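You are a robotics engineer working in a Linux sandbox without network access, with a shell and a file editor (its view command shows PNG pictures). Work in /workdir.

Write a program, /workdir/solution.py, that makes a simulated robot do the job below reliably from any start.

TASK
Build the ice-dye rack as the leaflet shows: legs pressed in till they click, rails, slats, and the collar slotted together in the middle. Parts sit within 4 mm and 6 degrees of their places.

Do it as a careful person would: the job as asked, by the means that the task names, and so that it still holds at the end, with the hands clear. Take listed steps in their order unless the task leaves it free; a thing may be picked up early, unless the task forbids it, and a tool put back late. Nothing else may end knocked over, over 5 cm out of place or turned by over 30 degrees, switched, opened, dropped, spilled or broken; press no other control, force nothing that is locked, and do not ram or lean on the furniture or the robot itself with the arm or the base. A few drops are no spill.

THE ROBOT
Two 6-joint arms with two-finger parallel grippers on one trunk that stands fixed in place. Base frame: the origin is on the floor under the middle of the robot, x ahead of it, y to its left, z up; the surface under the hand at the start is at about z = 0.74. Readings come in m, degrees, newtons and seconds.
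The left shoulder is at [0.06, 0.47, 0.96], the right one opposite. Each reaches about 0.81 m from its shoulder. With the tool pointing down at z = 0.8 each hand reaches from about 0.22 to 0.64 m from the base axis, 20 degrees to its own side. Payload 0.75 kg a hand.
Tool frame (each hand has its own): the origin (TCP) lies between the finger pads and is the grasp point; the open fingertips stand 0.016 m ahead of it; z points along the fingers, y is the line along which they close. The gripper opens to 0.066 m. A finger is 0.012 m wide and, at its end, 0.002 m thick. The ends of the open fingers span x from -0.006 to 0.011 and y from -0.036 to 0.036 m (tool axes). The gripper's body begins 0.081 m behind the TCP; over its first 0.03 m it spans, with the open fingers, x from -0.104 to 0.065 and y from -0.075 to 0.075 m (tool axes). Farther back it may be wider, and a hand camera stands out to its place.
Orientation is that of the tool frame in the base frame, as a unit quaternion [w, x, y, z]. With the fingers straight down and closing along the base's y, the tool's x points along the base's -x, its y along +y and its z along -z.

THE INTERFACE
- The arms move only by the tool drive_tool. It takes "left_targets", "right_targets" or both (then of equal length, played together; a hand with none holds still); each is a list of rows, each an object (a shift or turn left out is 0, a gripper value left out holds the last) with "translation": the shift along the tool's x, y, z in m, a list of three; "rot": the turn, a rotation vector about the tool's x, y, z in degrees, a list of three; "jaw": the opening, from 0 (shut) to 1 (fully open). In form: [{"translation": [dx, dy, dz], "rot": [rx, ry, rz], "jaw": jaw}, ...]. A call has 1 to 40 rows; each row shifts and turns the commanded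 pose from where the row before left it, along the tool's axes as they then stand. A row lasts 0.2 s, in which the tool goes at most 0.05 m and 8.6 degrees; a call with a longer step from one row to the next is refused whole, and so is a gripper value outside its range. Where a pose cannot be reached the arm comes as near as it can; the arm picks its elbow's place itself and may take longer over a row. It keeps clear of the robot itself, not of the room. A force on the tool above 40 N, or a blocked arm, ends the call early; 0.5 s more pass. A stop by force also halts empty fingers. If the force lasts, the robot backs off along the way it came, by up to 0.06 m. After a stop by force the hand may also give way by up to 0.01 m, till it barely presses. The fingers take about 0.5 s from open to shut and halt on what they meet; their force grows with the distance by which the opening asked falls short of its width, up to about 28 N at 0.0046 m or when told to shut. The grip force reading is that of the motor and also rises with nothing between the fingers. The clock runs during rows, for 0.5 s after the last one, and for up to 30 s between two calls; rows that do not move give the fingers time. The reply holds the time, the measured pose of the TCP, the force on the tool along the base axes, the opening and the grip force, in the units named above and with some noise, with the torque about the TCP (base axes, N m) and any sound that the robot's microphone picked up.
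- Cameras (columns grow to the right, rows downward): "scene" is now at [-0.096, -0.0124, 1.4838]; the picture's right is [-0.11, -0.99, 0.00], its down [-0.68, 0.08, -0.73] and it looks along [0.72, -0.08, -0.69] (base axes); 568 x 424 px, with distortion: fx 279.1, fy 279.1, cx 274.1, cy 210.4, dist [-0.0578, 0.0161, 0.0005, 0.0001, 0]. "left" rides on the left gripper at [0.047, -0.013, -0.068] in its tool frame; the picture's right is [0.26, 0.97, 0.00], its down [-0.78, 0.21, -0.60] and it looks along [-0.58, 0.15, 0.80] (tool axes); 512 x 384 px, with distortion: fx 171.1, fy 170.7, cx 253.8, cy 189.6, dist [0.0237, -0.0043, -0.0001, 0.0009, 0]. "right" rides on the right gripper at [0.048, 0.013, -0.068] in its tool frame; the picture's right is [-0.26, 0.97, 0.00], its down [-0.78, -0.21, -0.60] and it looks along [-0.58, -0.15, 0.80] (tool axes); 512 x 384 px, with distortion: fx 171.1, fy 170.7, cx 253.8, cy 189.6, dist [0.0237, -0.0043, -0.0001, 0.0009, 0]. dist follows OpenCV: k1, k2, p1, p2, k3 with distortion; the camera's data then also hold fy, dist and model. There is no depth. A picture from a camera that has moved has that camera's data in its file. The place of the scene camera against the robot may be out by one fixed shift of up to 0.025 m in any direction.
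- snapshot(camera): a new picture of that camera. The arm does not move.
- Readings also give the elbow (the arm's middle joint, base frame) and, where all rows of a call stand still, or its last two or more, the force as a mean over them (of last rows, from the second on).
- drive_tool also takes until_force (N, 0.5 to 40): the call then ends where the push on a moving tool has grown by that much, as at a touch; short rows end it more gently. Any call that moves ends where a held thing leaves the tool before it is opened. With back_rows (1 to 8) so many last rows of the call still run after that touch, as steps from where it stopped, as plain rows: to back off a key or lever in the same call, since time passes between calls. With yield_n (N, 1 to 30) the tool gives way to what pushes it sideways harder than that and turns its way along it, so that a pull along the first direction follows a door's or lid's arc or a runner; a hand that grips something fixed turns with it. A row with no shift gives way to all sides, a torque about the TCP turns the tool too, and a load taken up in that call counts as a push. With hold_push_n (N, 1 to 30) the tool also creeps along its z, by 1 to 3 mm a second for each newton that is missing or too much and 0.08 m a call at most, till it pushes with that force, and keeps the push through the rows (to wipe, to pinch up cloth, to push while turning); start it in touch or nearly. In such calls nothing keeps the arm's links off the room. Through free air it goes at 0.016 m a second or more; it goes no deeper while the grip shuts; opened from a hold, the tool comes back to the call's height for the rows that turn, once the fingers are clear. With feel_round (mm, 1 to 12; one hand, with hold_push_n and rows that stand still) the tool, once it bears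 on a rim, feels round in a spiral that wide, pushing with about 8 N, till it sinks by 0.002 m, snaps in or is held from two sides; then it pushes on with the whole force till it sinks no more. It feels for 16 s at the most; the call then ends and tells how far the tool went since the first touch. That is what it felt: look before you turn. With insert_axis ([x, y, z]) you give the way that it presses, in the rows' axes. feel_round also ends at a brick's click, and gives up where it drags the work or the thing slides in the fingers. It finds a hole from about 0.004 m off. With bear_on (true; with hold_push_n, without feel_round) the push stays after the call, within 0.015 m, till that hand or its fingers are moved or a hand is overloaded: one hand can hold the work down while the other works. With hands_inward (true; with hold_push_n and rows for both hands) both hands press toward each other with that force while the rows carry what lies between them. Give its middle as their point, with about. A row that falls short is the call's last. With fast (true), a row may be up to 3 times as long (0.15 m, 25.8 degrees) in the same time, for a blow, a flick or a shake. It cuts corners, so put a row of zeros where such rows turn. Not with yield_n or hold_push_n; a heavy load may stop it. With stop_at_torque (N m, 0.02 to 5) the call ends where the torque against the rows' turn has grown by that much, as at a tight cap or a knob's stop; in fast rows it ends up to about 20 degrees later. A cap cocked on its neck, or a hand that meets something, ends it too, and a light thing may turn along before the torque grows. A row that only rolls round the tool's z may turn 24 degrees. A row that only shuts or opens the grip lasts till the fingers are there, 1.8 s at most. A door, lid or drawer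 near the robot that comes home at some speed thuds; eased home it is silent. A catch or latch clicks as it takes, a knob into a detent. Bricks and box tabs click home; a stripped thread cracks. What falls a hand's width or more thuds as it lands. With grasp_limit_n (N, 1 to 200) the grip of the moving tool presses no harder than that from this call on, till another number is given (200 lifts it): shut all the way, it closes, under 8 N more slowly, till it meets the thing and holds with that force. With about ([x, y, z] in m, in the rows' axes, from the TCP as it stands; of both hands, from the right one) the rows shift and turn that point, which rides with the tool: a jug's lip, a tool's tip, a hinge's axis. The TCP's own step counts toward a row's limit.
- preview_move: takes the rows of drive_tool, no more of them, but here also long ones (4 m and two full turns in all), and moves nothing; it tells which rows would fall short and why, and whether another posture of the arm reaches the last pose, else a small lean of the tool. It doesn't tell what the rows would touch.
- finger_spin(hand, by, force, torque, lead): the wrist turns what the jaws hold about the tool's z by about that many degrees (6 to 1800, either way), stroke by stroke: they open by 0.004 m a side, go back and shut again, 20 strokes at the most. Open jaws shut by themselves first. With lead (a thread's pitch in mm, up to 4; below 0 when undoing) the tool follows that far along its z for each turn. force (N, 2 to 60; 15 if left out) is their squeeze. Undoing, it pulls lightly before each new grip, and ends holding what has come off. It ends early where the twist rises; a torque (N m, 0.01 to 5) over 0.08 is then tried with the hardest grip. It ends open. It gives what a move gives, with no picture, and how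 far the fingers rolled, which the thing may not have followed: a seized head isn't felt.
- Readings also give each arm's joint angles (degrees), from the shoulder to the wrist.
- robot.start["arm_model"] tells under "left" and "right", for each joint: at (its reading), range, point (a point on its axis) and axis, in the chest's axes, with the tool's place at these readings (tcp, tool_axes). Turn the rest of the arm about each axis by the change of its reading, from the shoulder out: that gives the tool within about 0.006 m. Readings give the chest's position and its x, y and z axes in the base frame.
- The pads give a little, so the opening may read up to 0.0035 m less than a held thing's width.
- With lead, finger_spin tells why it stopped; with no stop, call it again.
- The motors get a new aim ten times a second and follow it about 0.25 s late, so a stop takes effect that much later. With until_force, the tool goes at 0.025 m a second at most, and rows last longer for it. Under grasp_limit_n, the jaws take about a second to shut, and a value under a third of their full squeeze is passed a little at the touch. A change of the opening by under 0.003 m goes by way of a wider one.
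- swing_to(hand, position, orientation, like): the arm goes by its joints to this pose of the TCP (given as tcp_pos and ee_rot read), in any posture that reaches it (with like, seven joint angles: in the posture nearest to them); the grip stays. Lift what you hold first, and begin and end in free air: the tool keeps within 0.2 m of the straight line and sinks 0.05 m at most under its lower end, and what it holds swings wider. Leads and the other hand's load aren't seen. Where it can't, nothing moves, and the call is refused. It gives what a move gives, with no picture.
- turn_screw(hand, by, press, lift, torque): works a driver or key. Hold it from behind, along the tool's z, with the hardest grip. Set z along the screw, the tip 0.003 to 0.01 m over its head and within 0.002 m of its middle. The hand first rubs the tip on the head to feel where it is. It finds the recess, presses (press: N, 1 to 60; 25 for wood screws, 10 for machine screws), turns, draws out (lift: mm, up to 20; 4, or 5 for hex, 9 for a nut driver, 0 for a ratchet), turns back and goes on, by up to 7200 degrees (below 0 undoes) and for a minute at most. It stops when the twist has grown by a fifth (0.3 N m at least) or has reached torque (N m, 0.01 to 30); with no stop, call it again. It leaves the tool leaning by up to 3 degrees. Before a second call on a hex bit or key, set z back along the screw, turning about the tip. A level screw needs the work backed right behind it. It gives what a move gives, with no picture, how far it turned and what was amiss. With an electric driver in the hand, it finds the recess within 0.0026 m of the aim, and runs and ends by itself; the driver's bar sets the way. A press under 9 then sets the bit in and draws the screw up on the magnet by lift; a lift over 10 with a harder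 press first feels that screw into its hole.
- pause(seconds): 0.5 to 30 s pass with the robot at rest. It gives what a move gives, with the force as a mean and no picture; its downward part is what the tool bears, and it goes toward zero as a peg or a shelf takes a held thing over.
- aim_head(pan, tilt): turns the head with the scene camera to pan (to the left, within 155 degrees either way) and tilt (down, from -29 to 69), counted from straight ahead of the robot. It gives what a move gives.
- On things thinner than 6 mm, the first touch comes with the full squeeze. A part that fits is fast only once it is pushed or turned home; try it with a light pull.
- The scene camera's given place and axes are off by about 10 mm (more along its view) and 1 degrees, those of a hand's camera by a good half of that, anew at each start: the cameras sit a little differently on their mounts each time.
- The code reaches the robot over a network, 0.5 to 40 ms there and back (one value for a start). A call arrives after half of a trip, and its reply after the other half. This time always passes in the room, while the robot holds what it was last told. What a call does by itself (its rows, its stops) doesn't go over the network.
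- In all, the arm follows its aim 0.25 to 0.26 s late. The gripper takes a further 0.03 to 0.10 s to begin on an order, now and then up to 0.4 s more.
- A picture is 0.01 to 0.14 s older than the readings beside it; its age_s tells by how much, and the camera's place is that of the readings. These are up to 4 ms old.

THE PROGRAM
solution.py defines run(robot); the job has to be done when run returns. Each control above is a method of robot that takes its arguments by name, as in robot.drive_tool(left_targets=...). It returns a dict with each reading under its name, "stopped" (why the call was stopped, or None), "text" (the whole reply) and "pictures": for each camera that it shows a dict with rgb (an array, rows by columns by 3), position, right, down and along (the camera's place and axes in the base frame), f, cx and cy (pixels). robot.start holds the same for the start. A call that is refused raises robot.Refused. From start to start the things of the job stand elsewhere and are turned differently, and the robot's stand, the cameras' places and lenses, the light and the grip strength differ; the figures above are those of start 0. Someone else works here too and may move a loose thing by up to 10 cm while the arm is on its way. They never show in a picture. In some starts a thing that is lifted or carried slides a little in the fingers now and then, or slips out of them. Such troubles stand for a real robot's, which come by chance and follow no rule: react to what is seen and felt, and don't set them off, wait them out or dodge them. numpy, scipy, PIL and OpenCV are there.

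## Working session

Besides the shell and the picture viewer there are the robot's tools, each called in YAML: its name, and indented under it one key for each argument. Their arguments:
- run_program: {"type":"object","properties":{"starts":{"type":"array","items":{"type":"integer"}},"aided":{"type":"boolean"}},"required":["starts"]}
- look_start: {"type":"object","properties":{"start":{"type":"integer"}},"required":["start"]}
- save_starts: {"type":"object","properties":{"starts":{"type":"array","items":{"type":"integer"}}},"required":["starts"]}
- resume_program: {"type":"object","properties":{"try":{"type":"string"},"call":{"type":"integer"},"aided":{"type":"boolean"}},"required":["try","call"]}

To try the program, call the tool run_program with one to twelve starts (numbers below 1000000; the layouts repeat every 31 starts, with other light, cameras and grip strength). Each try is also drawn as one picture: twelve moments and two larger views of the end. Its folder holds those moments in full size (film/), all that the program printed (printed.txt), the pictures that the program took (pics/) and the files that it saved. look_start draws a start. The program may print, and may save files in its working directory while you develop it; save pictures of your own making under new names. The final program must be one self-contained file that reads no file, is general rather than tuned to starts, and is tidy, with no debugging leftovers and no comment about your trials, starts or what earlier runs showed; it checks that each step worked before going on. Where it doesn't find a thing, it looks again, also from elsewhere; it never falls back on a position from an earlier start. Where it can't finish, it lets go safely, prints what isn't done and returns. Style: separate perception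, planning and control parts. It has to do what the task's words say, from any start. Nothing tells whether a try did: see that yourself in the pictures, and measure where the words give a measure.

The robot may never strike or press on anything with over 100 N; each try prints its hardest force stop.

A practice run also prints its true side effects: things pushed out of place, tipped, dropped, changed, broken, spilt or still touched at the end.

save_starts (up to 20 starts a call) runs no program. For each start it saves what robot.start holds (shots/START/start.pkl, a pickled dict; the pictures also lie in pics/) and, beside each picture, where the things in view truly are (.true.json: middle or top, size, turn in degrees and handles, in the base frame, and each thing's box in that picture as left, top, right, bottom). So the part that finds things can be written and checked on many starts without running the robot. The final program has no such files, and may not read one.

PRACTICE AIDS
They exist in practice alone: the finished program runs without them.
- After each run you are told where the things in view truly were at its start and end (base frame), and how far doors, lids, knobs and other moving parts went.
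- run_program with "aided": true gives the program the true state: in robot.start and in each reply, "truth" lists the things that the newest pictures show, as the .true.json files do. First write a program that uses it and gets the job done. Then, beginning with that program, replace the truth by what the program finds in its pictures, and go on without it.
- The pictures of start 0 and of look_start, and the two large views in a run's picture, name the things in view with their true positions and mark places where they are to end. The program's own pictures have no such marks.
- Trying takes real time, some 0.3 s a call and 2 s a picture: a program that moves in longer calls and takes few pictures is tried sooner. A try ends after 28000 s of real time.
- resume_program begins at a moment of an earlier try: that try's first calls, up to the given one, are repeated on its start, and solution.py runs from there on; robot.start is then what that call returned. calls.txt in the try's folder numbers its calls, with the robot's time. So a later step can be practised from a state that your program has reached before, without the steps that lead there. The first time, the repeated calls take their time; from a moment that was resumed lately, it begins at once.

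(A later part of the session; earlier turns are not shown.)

```bash
cd /workdir && S=2 RAW=1 BOX=130,80,386,272 timeout 200 python3 tmp/lk.py 022_start67 26 28 34
```

```text
26 right le20:0.49/1.0! pa1:0.58/0.6 lo5:0.93/0.9 le19:0.89/0.8 sh8:0.51/0.4!
28 right bo0:0.85/0.5 pa1:0.66/0.4 lo4:0.92/0.5 lo5:0.93/0.9 sh8:0.91/0.6 le19:0.87/0.8 le20:0.47/1.0!
34 right le20:0.38/1.0! pa1:0.71/0.4 lo5:0.91/0.3 sh8:0.90/0.1
```

View /workdir/tmp/a.png

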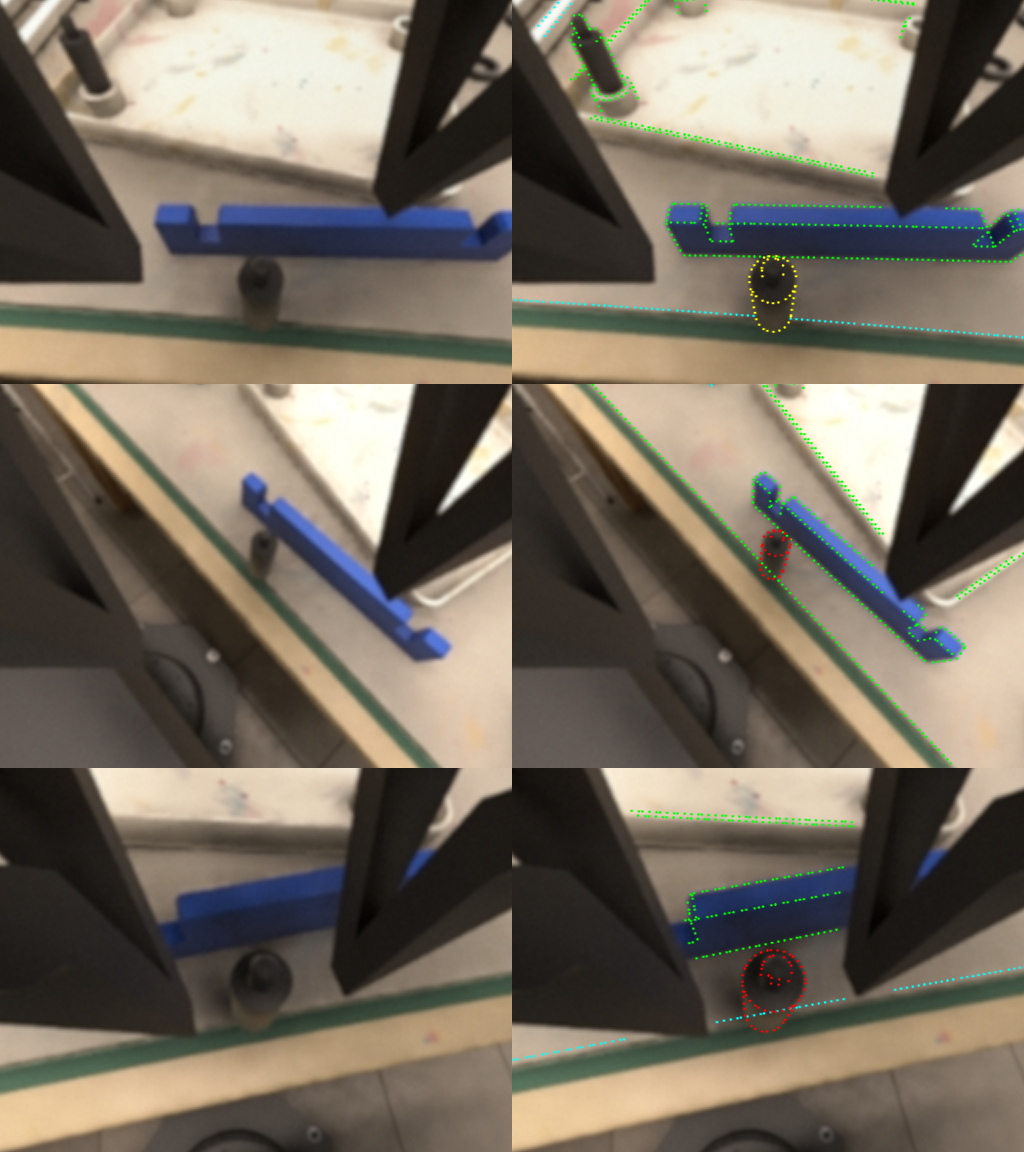

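```bash
cd /workdir; ls; wc -l src/*.py
```

```text
mk.sh
pics
runs
shots
solution.py
src
start0
tmp
   129 src/a_geom.py
   297 src/b_shapes.py
   127 src/c_kin.py
   231 src/d_view.py
   209 src/e_belief.py
   443 src/f_sight.py
   520 src/g_plan.py
   137 src/h_control.py
   315 src/i_skills.py
   296 src/j_job.py
    50 src/xlib.py
    31 src/xlib2.py
   117 src/z_debug.py
  2902 total
```

```bash
cd /workdir; cat src/f_sight.py
```

```text
# ======================================================================================
# Perception, part 3: matching the models to a picture, and finding parts afresh
# ======================================================================================
QUARTER_X, QUARTER_Y = rot(EX * math.pi / 2), rot(EY * math.pi / 2)
RESTING = {
    'leg': [np.eye(3), QUARTER_Y, QUARTER_Y.T],
    'slat': [np.eye(3)],
    'rail': [np.eye(3), QUARTER_X, QUARTER_X.T, QUARTER_X @ QUARTER_X],
    'long wall': [np.eye(3), QUARTER_X, QUARTER_X.T, QUARTER_X @ QUARTER_X],
    'short wall': [np.eye(3), QUARTER_X, QUARTER_X.T, QUARTER_X @ QUARTER_X],
    'pan': [np.eye(3)],
    'board': [np.eye(3)]}
PASS_MARK = {'green': 0.6, 'blue': 0.62, 'orange': 0.62, 'white': 0.55, 'dark': 0.58, 'plain': 0.5, 'grey': 0.4}
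CLEAR_MARK = {'green': 0.72, 'blue': 0.77, 'orange': 0.74, 'white': 0.85, 'dark': 0.7, 'plain': 0.68, 'grey': 0.6}
FIND_MARK = {'green': (0.7, 0.5), 'blue': (0.7, 0.5), 'orange': (0.68, 0.5), 'white': (0.88, 0.88), 'dark': (0.7, 0.65),
             'plain': (0.58, 0.4), 'grey': (0.45, 0.3)}


class Match:
    """A shape fitted to a picture's edges, starting from the pose T with covariance S.

    A passable or good fit can refine what is expected; only a clear one can overturn it.
    """

    def __init__(self, view, shape, T, S, blockers=(), covered=True):
        self.view, self.shape, self.covered = view, shape, covered
        self.blockers = view.in_front(shape, T, blockers)
        self.pose, self.score, self.clear, self.good, self.passable = T, 0.0, False, False, False
        edges = self._edges(T)
        self.seen, self.size = edges.rim.sum() / max(edges.possible, 1), edges.weight.clip(0, 1)[edges.rim].sum()
        if self.size < 12:
            return
        root, total = square_root(S), np.zeros(6)
        motion = image_motion(view.picture, view.camera, apply(view.inward @ T, edges.local), T[:3, 3])
        blur = math.sqrt(np.mean((np.einsum('ni,nij->nj', edges.normal, motion) @ root) ** 2) * 6)
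        if blur > 1.6:
            total = best_overlay([edges], [motion], root, view.rng)
            edges = None
        for reach in (4, 3, 2, 2):
            self.pose = nudged(T, total)
            edges = edges or self._edges(self.pose)
            if edges.count < 10:
                return
            step, moved = self._refine(edges, reach if blur > 0.8 else 2, root, total)
            total, self.edges, edges = total + step, edges, None
            if moved < 0.35:
                break
        self.pose = nudged(T, total)
        self.surprise = norm(np.linalg.lstsq(root, total, rcond=1e-4)[0])
        self.clear = self.score > CLEAR_MARK[shape.colour] and self.balance > 0.5 and self.surprise < 5.5
        self.good = self.score > PASS_MARK[shape.colour] and self.balance > 0.3
        self.passable = self.good or (self.score > 0.75 * PASS_MARK[shape.colour] and self.balance > 0.2 and self.surprise < 3.5)

    def _edges(self, T):
        return Edges(self.view.picture, self.shape, self.view.inward @ T, self.blockers,
                     self.view.cover if self.covered else None)

    def _refine(self, edges, reach, root, total):
        """Robust least squares for a nudge and a swelling of the outline; returns the nudge and its size in pixels."""
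        offsets, quality = edges.search(reach)
        arms = edges.local @ self.pose[:3, :3].T
        pull = edges.gradient(apply(self.view.inward @ self.pose, edges.local)) @ self.view.camera[:3, :3].T
        J = np.c_[pull, cross(arms, pull), edges.rim]
        prior = np.zeros((7, 7))
        prior[:6, :6], prior[6, 6] = root @ root.T, 0.2 ** 2
        start, step = np.r_[total, 0], np.zeros(7)
        trust = edges.weight * quality / 0.5 ** 2 / max(1.0, edges.weight.sum() / 150)
        for width in (reach * 0.8, reach * 0.5, 0.8, 0.6):
            weight = trust / (1 + ((offsets - J @ step) / width) ** 2) ** 2
            information = J.T @ (J * weight[:, None])
            step = np.linalg.solve(np.eye(7) + prior @ information, prior @ (J.T @ (weight * offsets)) - start)
        rest = offsets - J @ step
        gradient = J.T @ (weight * rest) + information[:, 6] * step[6]
        share = information[:6, 6] / (information[6, 6] + 1 / prior[6, 6])
        self.information = information[:6, :6] - np.outer(share, information[6, :6])
        self.pull = gradient[:6] - share * gradient[6]
        hits = (np.abs(rest) < 0.9) * ramp(quality, 0.1, 0.35)
        worth = edges.weight.clip(0, 1) * np.where(edges.rim, 1, 0.3)
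        self.score = float(hits @ worth / (worth.sum() + 3))
        ways = edges.normal[edges.rim] * np.sqrt(worth[edges.rim])[:, None]
        met, every = ways.T @ (ways * hits[edges.rim, None]) + 2 * np.eye(2), ways.T @ ways + 2 * np.eye(2)
        self.balance = float(np.linalg.eigvals(np.linalg.solve(every, met)).real.min())
        return step[:6], float(np.abs(J[:, :6] @ step[:6]).max())


class View:
    """One picture, taken by the camera called name, at work on the belief."""

    def __init__(self, belief, name, data):
        self.belief, self.name, self.picture = belief, name, Picture(data)
        self.rng = np.random.default_rng(int(self.picture.rgb[::40, ::40].sum()))
        self.matches = {}
        self._aim()
        if name in HANDS:
            belief.age(name)
            self._fit_fingers()
        self._mask_robot()

    def _located(self):
        return self.belief.camera(self.name, self.picture.given)

    def _aim(self):
        self.camera = self._located()[0]
        self.inward = inv(self.camera)

    def _expect(self, thing):
        T, J = self.belief.relative(self.belief.locate(thing), self._located())
        return T, J @ self.belief.P @ J.T

    def _fuse(self, thing, T, information, pull, floor):
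        """Takes in a measured pose of thing; floor is the covariance that no picture gets below."""
        turn = both(self.camera[:3, :3]).T
        soften = np.linalg.inv(np.eye(6) + information @ floor)

        def predict():
            camera = self._located()
            placed, J = self.belief.relative(self.belief.locate(thing), camera)
            return inv(camera[0]) @ placed, both(camera[0][:3, :3]).T @ J

        self.belief.fuse(predict, self.inward @ T, turn @ soften @ information @ turn.T, turn @ soften @ pull)
        self._aim()

    def _accept(self, thing, match):
        reach = norm(match.pose[:3, 3] - self.camera[:3, 3])
        floor = spread(2.0, 0.3) if match.shape.colour == 'grey' else spread(0.12 + 0.8 * reach, 0.1)
        self._fuse(thing, match.pose, match.information, match.pull, floor)

    def _fit_fingers(self):
        """The open fingers' outline tells how the camera sits on the hand."""
        self._aim()
        T, S = self._expect(self.name)
        if self.belief.gap[self.name] > 0.025 and np.trace(S[:3, :3]) > (0.25 * MM) ** 2:
            for _ in range(3):
                match = Match(self, make_fingers(round(self.belief.gap[self.name] / MM, 1)), T, S, covered=False)
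                if match.good and match.score > 0.7:
                    return self._accept(self.name, match)

    def _mask_robot(self):
        """cover masks what the robot may hide; busy adds the other hand's fingers, which hide things only behind them."""
        belief, picture = self.belief, self.picture
        cover, busy = np.zeros((2, picture.height, picture.width), np.uint8)
        cube = np.array(list(itertools.product((-1, 1), repeat=3)))
        self.hands = []
        for hand in HANDS:
            tool, gap = belief.pose(hand), round(belief.gap[hand] / MM)
            if hand == self.name:
                for hull in make_fingers(gap).hulls:
                    picture.paint(cover, apply(self.inward @ tool, hull))
                continue
            self.hands.append((make_gripper(gap), tool))
            blur = min(0.02, 1.5 * math.sqrt(np.trace(self._expect(hand)[1][:3, :3]) / 3))
            for hull in make_gripper(gap).hulls:
                picture.paint(busy, apply(self.inward, (apply(tool, hull)[:, None] + cube * blur).reshape(-1, 3)))
            joints = belief.arms[hand].chain(belief.q[hand] + belief.error(hand)[Arm.OFFSETS])[2]
            for a, b in ((joints[1] - EZ * 0.12, joints[1]), joints[1:3], joints[2:4]):
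                picture.paint(cover, apply(self.inward, np.vstack([a + cube * (0.035 + blur), b + cube * (0.035 + blur)])))
        self.cover = cv2.dilate(cover, np.ones((7, 7), np.uint8)) > 0
        self.busy = self.cover | (busy > 0)

    def in_front(self, shape, T, others):
        """Those of the others, in the camera's frame, that may hide a part of the shape at T."""
        eye, near = self.camera[:3, 3], []
        reach = norm(T[:3, 3] - eye)
        for other, placed in others:
            along = np.clip((placed[:3, 3] - eye) @ (T[:3, 3] - eye) / reach ** 2, 0, 1)
            if norm(eye + along * (T[:3, 3] - eye) - placed[:3, 3]) < other.radius + shape.radius:
                near.append((other, self.inward @ placed))
        return near

    def _blockers(self, part):
        belief = self.belief
        return self.hands + [(p.shape, belief.pose(p)) for p in belief.parts
                             if p is not part and p is not belief.board and not p.lost]

    def _near(self, part):
        point = apply(self.inward, self.belief.pose(part)[:3, 3])
        return self.name == 'scene' or (norm(point) < 0.32 + part.shape.radius and point[2] > -part.shape.radius)

    def align(self):
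        """While a hand's camera is still far off, lays all known parts onto the picture together."""
        belief = self.belief
        parts = [p for p in belief.parts[1:] if not p.lost and p.parent not in HANDS and self._near(p)]
        for _ in range(2):
            T, S = self._expect(belief.pan)
            sets = [(Edges(self.picture, p.shape, self.inward @ belief.pose(p), cover=self.busy), belief.pose(p)) for p in parts]
            sets = [(edges, placed) for edges, placed in sets if edges.rim.sum() > 12]
            if not sets:
                return
            motions = [image_motion(self.picture, self.camera, apply(self.inward @ placed, edges.local), T[:3, 3])
                       for edges, placed in sets]
            if np.median((np.concatenate(motions) @ square_root(S)).std(2)) * math.sqrt(6) < 4:
                return
            found = nudged(T, best_overlay([edges for edges, _ in sets], motions, square_root(S), self.rng, 5000))
            self._fuse(belief.pan, found, np.linalg.inv(0.12 * S + spread(1, 0.3)), np.zeros(6), np.zeros((6, 6)))

    def track(self, parts):
        """Refits known parts. One that should show but doesn't is looked for close by, and else counts as lost."""
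        belief = self.belief
        for part in parts:
            in_own_shade = part.parent == self.name and part.kind == 'slat'
            if not part.sightings or in_own_shade or not self._near(part):
                continue
            T, S = self._expect(part)
            match = Match(self, part.shape, T, S, self._blockers(part))
            if match.size < 12:
                continue
            in_plain_view = match.seen > (0.25 if part.parent in HANDS else 0.4)
            if in_plain_view and not belief.is_fast(part) and (not match.good or match.surprise > 5.5):
                moved = belief.wander(part)
                wider = Match(self, part.shape, T, S + moved, self._blockers(part))
                if wider.clear and wider.score > match.score + (-0.05 if match.good else 0.12 * match.passable):
                    belief.loosen(part, moved)
                    match = wider
            self.matches[part] = match
            loose = part.parent is None and part.seat is None and len(RESTING[part.kind]) > 1
            if loose and self.name != 'scene' and match.seen > 0.6 and match.score < 0.82:
                other = self._other_posture(part, match)
                if other:
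                    self._adopt(part, other)
                    continue
            close = self.name != 'scene' and norm(T[:3, 3] - self.camera[:3, 3]) < 0.2 + part.shape.radius
            if match.good or (match.passable and close and not part.lost):
                self._accept(part, match)
                part.lost = False
                part.sightings += int(match.seen > 0.4)
            elif match.seen > 0.45 and belief.can_vanish(part) and (close or match.score < 0.3):
                part.lost = True
        belief.drop_doubles()

    def detect(self, kind):
        """Looks for the lost parts of a kind anywhere in the picture."""
        belief, tried = self.belief, []
        while any(part.lost for part in belief.of_kind(kind)):
            best, (evidence, free) = None, self._evidence(kind)
            for centre, yaw in self._seeds(kind, evidence, free, tried):
                tried.append(centre)
                matches = [self._try(kind, T) for T in self._postures(kind, centre, yaw)]
                best = max((m for m in matches if self._credible(m, evidence * free) and self._on_table(kind, m.pose[:3, 3])),
                           key=lambda m: m.rank, default=None)
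                if best:
                    break
            if best is None:
                return
            lost = [part for part in belief.of_kind(kind) if part.lost]
            self._adopt(min(lost, key=lambda p: 0.15 if p.local is None else norm(belief.pose(p)[:3, 3] - best.pose[:3, 3])), best)

    def _adopt(self, part, match):
        """Starts a part afresh from a find; only its resting height and level count as known beforehand."""
        if part is self.belief.pan and part.local is not None and match.pose[:3, 0] @ part.local[:3, 0] < 0:
            match.start, match.pose = (T @ flat_pose(0, 0, 0, math.pi) for T in (match.start, match.pose))
        upright_leg = part.kind == 'leg' and match.start[2, 2] > 0.9
        self.belief.put(part, match.start, match.doubt + spread(np.array([150, 150, 0]), EZ * 20 * (not upright_leg)))
        self._accept(part, match)
        part.lost, part.sightings, part.seat, self.matches[part] = False, 1, None, match

    def _other_posture(self, part, tracked):
        """A fresh fit of the part, resting on any side, if that is clearly better than the tracked fit."""
        T = self.belief.pose(part)
        long_axis = T[:3, 0] if part.kind != 'leg' else T[:3, 2] if abs(T[2, 2]) < 0.7 else T[:3, 3] - self.camera[:3, 3]
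        postures = self._postures(part.kind, T[:3, 3], math.atan2(long_axis[1], long_axis[0]))
        matches = [self._try(part.kind, other, part) for other in postures]
        best = max((m for m in matches if m.clear and m.seen > 0.6 and not self._sunk(m)), key=lambda m: m.rank, default=None)
        if best and best.rank > self._rank(tracked) + 0.04:
            return best

    def _sunk(self, match):
        """Whether a fit puts a part deeper into the board or the table than the camera's own doubt explains."""
        board, J = self.belief.board, self._located()[1]
        on_board = not board.lost and (np.abs(apply(inv(self.belief.pose(board)), match.pose[:3, 3])) < board.shape.half - 0.01)[:2].all()
        floor = (BOARD_TOP if on_board else TABLE) - 5 * MM - 2 * math.sqrt(J[2] @ self.belief.P @ J[2])
        return self.name in HANDS and match.shape is not board.shape and apply(match.pose, match.shape.corners)[:, 2].min() < floor

    def _rank(self, match):
        """A fit's score, with favour for upright postures where the picture is coarse or shows the part edge-on."""
        eye = inv(match.pose)[:3, :] @ self.camera[:, 3]
        coarse, edge_on = norm(eye) / self.picture.focal[0] / MM, ramp(abs(unit(eye)[1]), 0.35, 0.15)
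        favour = (0.02 + 0.04 * coarse) * (match.pose[2, 2] > 0.9) - (0.03 + 0.25 * edge_on) * (match.pose[2, 2] < -0.9)
        return match.score + favour + 0.1 * math.log(min(match.size + 1, 60))

    def _try(self, kind, T, part=None):
        heading = rot(EZ * yaw_of(T))
        if kind in ('board', 'pan'):
            doubt = spread(np.array([10, 10, 0.3]), np.array([0.03, 0.03, 2.5]))
        elif kind == 'leg' and T[2, 2] > 0.9:
            doubt = spread(np.array([7, 7, 5]), np.array([0.7, 0.7, 0.1]))
        elif kind == 'leg':
            doubt = spread(np.array([4, 7, 8]), np.array([12, 5, 0.1]), T[:3, :3])
        else:
            doubt = spread(np.array([10, 7, 5]), np.array([4, 2.5, 4]), heading)
        J = lever(T[:3, 3] - self.camera[:3, 3]) @ self._located()[1]
        match = Match(self, SHAPES[kind], T, doubt + J @ self.belief.P @ J.T, self._blockers(part))
        match.start, match.doubt, match.rank = T, doubt, self._rank(match)
        return match

    def _credible(self, match, evidence):
        """Whether a new find is clear, has the right colour inside, and leaves room for what is known already."""
        score, balance = FIND_MARK[match.shape.colour]
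        if not match.good or match.seen < 0.6 or match.score < score or match.balance < balance or self._sunk(match):
            return False
        edges = match.edges
        inside = sample(evidence, (edges.uv - 1.4 * edges.normal)[edges.rim]).mean()
        if match.shape.colour == 'dark':
            axis = apply(self.inward @ match.pose, np.linspace(-0.026, 0.016, 9)[:, None] * EZ)
            inside = min(inside - 0.05, sample(evidence, self.picture.project(axis)).mean() + 0.05)
        return (match.shape.colour == 'plain' or inside > 0.55) and not any(
            coincide(p.shape, match.pose, self.belief.pose(p)) for p in self.belief.parts if not p.lost and p.shape is match.shape)

    def _on_table(self, kind, points):
        """Whether points lie where a part of that kind can be: on the table, and not behind the leaflet."""
        if self.belief.board.lost:
            return np.ones(np.shape(points)[:-1], bool)
        x, y, _ = np.moveaxis(apply(inv(self.belief.pose(self.belief.board)), points), -1, 0)
        if kind == 'pan':
            return (np.abs(x) < 0.12) & (np.abs(y) < 0.3)
        return (x > -0.196) & (x < np.where(np.abs(y) < 0.21, 0.205, 0.3)) & (y > -0.58) & (y < 0.53)

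    def _postures(self, kind, centre, yaw):
        """The ways in which a part may rest where the line of sight through centre meets its support."""
        eye, belief = self.camera[:3, 3], self.belief
        supports = [BOARD_TOP if kind in ('board', 'pan') else BOARD_TOP - 2 * MM]
        for part in belief.parts:
            if part.seat is not None and not part.lost and part.kind in ('rail', 'slat', 'long wall'):
                top = belief.pose(part)[2, 3] + part.shape.half[2]
                spot = eye + (centre - eye) * (top + 0.01 - eye[2]) / (centre[2] - eye[2])
                if norm(spot[:2] - belief.pose(belief.pan)[:2, 3]) < 0.15 and min(abs(top - z) for z in supports) > 0.01:
                    supports.append(top)
        for support, R in itertools.product(supports, RESTING[kind]):
            height = support + np.abs(R[2]) @ SHAPES[kind].half * (kind != 'board')
            yield pose(eye + (centre - eye) * (height - eye[2]) / (centre[2] - eye[2]), rot(EZ * yaw) @ R)

    def _board_level(self):
        """The board's brightness, or that of the whole picture if little of the board shows."""
        picture, board = self.picture, self.belief.board
        mask = np.zeros(self.busy.shape, np.uint8)
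        if not board.lost:
            picture.paint(mask, apply(self.inward @ self.belief.pose(board), board.shape.hulls[0]))
        levels = picture.level[(mask > 0) & (picture.neutral > 0.5) & ~self.busy]
        return np.median(levels if len(levels) > 1000 else picture.level[~self.cover])

    def _evidence(self, kind):
        """For each pixel, how much it looks like a part of that kind, and whether it is still unaccounted for."""
        picture, belief, colour = self.picture, self.belief, SHAPES[kind].colour
        taken = self.busy.astype(np.uint8)
        size = 2 * round(picture.focal[0] * 0.016 / max(0.06, self.camera[2, 3] - BOARD_TOP)) + 3
        if colour in picture.maps:
            evidence = picture.maps[colour]
        elif colour == 'plain':
            evidence = ramp(picture.level - self._board_level(), 0.02, 0.2) * picture.neutral
        elif colour == 'dark':
            hat = cv2.morphologyEx(picture.level, cv2.MORPH_BLACKHAT, np.ones((size, size), np.uint8))
            evidence = ramp(hat, 0.25, 0.6) * ramp(self._board_level() - picture.level, 0.45, 0.8)
            evidence *= 1 - np.max([picture.maps[tint] for tint in ('blue', 'green', 'orange')], 0)
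        else:
            hat = cv2.morphologyEx(picture.level, cv2.MORPH_TOPHAT, np.ones((size, size), np.uint8))
            ground = cv2.medianBlur((picture.level * 45).clip(0, 255).astype(np.uint8), min(4 * size + 1, 99)) / 45
            evidence = ramp(np.minimum(hat, picture.level - ground), 0.04, 0.18) * picture.neutral
        for part in belief.parts:
            if not part.lost and (part.kind == kind or (part.kind, kind) == ('pan', 'slat')):
                for hull in part.shape.hulls[:-1] if part is belief.pan else part.shape.hulls:
                    picture.paint(taken, apply(self.inward @ belief.pose(part), hull))
        return evidence.astype(np.float32), cv2.dilate(taken, np.ones((3, 3), np.uint8)) == 0

    def _seeds(self, kind, evidence, free, tried):
        """Places and headings at which a view from above shows a bar of the part's size, best first."""
        large = kind in ('board', 'pan')
        cell, level = (0.005 if large else 0.003), (BOARD_TOP if kind == 'board' else BOARD_TOP + 0.013)
        xs, ys = np.arange(0.15, 0.85, cell), np.arange(-0.75, 0.75, cell)
        grid = np.stack(np.broadcast_arrays(xs[None], ys[:, None], level), -1)
        points = apply(self.inward, grid)
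        uv = self.picture.project(points)
        valid = self.picture.inside(uv) & (points[..., 2] > 0.03) & (sample(free.astype(np.float32), uv) > 0.5)
        if self.name != 'scene':
            valid &= np.linalg.norm(points, axis=2) < (0.6 if large else 0.42)
        top, valid = sample(evidence, uv) * valid, valid.astype(np.float32)
        best, heading = np.zeros(top.shape, np.float32), np.zeros(top.shape)
        for yaw in np.arange(-12, 13, 3) * DEG if kind == 'board' else np.arange(0, 180, 15 if kind == 'leg' else 5) * DEG:
            kernels = bar_kernels(kind, round(yaw, 4), cell)
            inner, outer = (cv2.filter2D(top, -1, k, borderType=cv2.BORDER_CONSTANT) for k in kernels)
            if large:
                shown = [cv2.filter2D(valid, -1, k, borderType=cv2.BORDER_CONSTANT) for k in kernels]
                response = (inner / (shown[0] + 1e-3) - outer / (shown[1] + 1e-3)) * shown[0] * (np.minimum(*shown) > 0.4)
            else:
                step = np.round(np.array([math.sin(yaw), math.cos(yaw)]) * 2 * SHAPES[kind].half.max() / cell).astype(int)
                runs_on = np.maximum(np.roll(inner, step, (0, 1)), np.roll(inner, -step, (0, 1)))
                response = inner - 0.7 * outer - 0.4 * runs_on * (kind == 'leg')
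            heading[response > best] = yaw
            best = np.maximum(best, response)
        best *= self._on_table(kind, grid)
        for centre in tried:
            best[np.linalg.norm(grid - centre, axis=2) < 0.012] = 0
        for _ in range(9):
            index = np.unravel_index(best.argmax(), best.shape)
            if best[index] < (0.03 if large else 0.16):
                return
            yield grid[index], heading[index]
            offset = (grid - grid[index]) @ rot(EZ * heading[index])
            best[(np.abs(offset[..., 0]) < 0.6 * SHAPES[kind].half.max()) & (np.abs(offset[..., 1]) < 0.016)] = 0


@functools.lru_cache(maxsize=None)
def bar_kernels(kind, yaw, cell):
    """Averaging kernels for the inside of a part seen from above and for a band around it."""
    length, width, band = {'board': (170, 410, 20), 'pan': (135, 100, 15), 'leg': (26, 8, 10), 'slat': (90, 6, 10)}.get(
        kind, (SHAPES[kind].half[0] / MM, 12, 0))
    steps = np.arange(-1.0, 1.001, 1 / math.ceil(math.hypot(length + 20, width + 20) * MM / cell))
    x, y = np.meshgrid(*[steps * (len(steps) // 2) * cell / MM] * 2)
    along, across = np.abs(x * math.cos(yaw) + y * math.sin(yaw)), np.abs(y * math.cos(yaw) - x * math.sin(yaw))
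    outside = np.maximum(along - length, across - width)
    inner = ramp(outside, 1.5, -1.5) * (outside > -max(20, 2 * band))
    outer = (outside > 3) & (along < length + max(band, 12) + 3) & (across < width + band + 3 * (band > 0))
    return [(k / k.sum()).astype(np.float32) for k in (inner, outer)]


class Eyes:
    """Takes pictures and works them into the belief."""

    def __init__(self, robot, belief):
        self.robot, self.belief = robot, belief

    def shoot(self, camera):
        return self.robot.snapshot(camera=camera)['pictures'][camera]

    def study(self, camera, data, parts, search=()):
        view = View(self.belief, camera, data)
        if camera in HANDS:
            view.align()
        view.track(parts)
        for kind in search:
            view.detect(kind)
        return view

    def sweep(self, camera, search=()):
        """Refits all that is known, and looks for parts of the kinds named."""
        return self.study(camera, self.shoot(camera), self.belief.parts, search)

    def look(self, hand, *first):
        """A close look: the parts named, then the pan and the nearest others."""
        belief, here = self.belief, self.belief.pose(hand)[:3, 3]
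        others = [p for p in belief.things() if not p.lost and p not in first and p is not belief.pan]
        others.sort(key=lambda p: p.shape.clearance(apply(inv(belief.pose(p)), [here]))[0])
        return self.study(hand, self.shoot(hand), list(first) + [belief.pan] * (belief.pan not in first) + others[:5])
```

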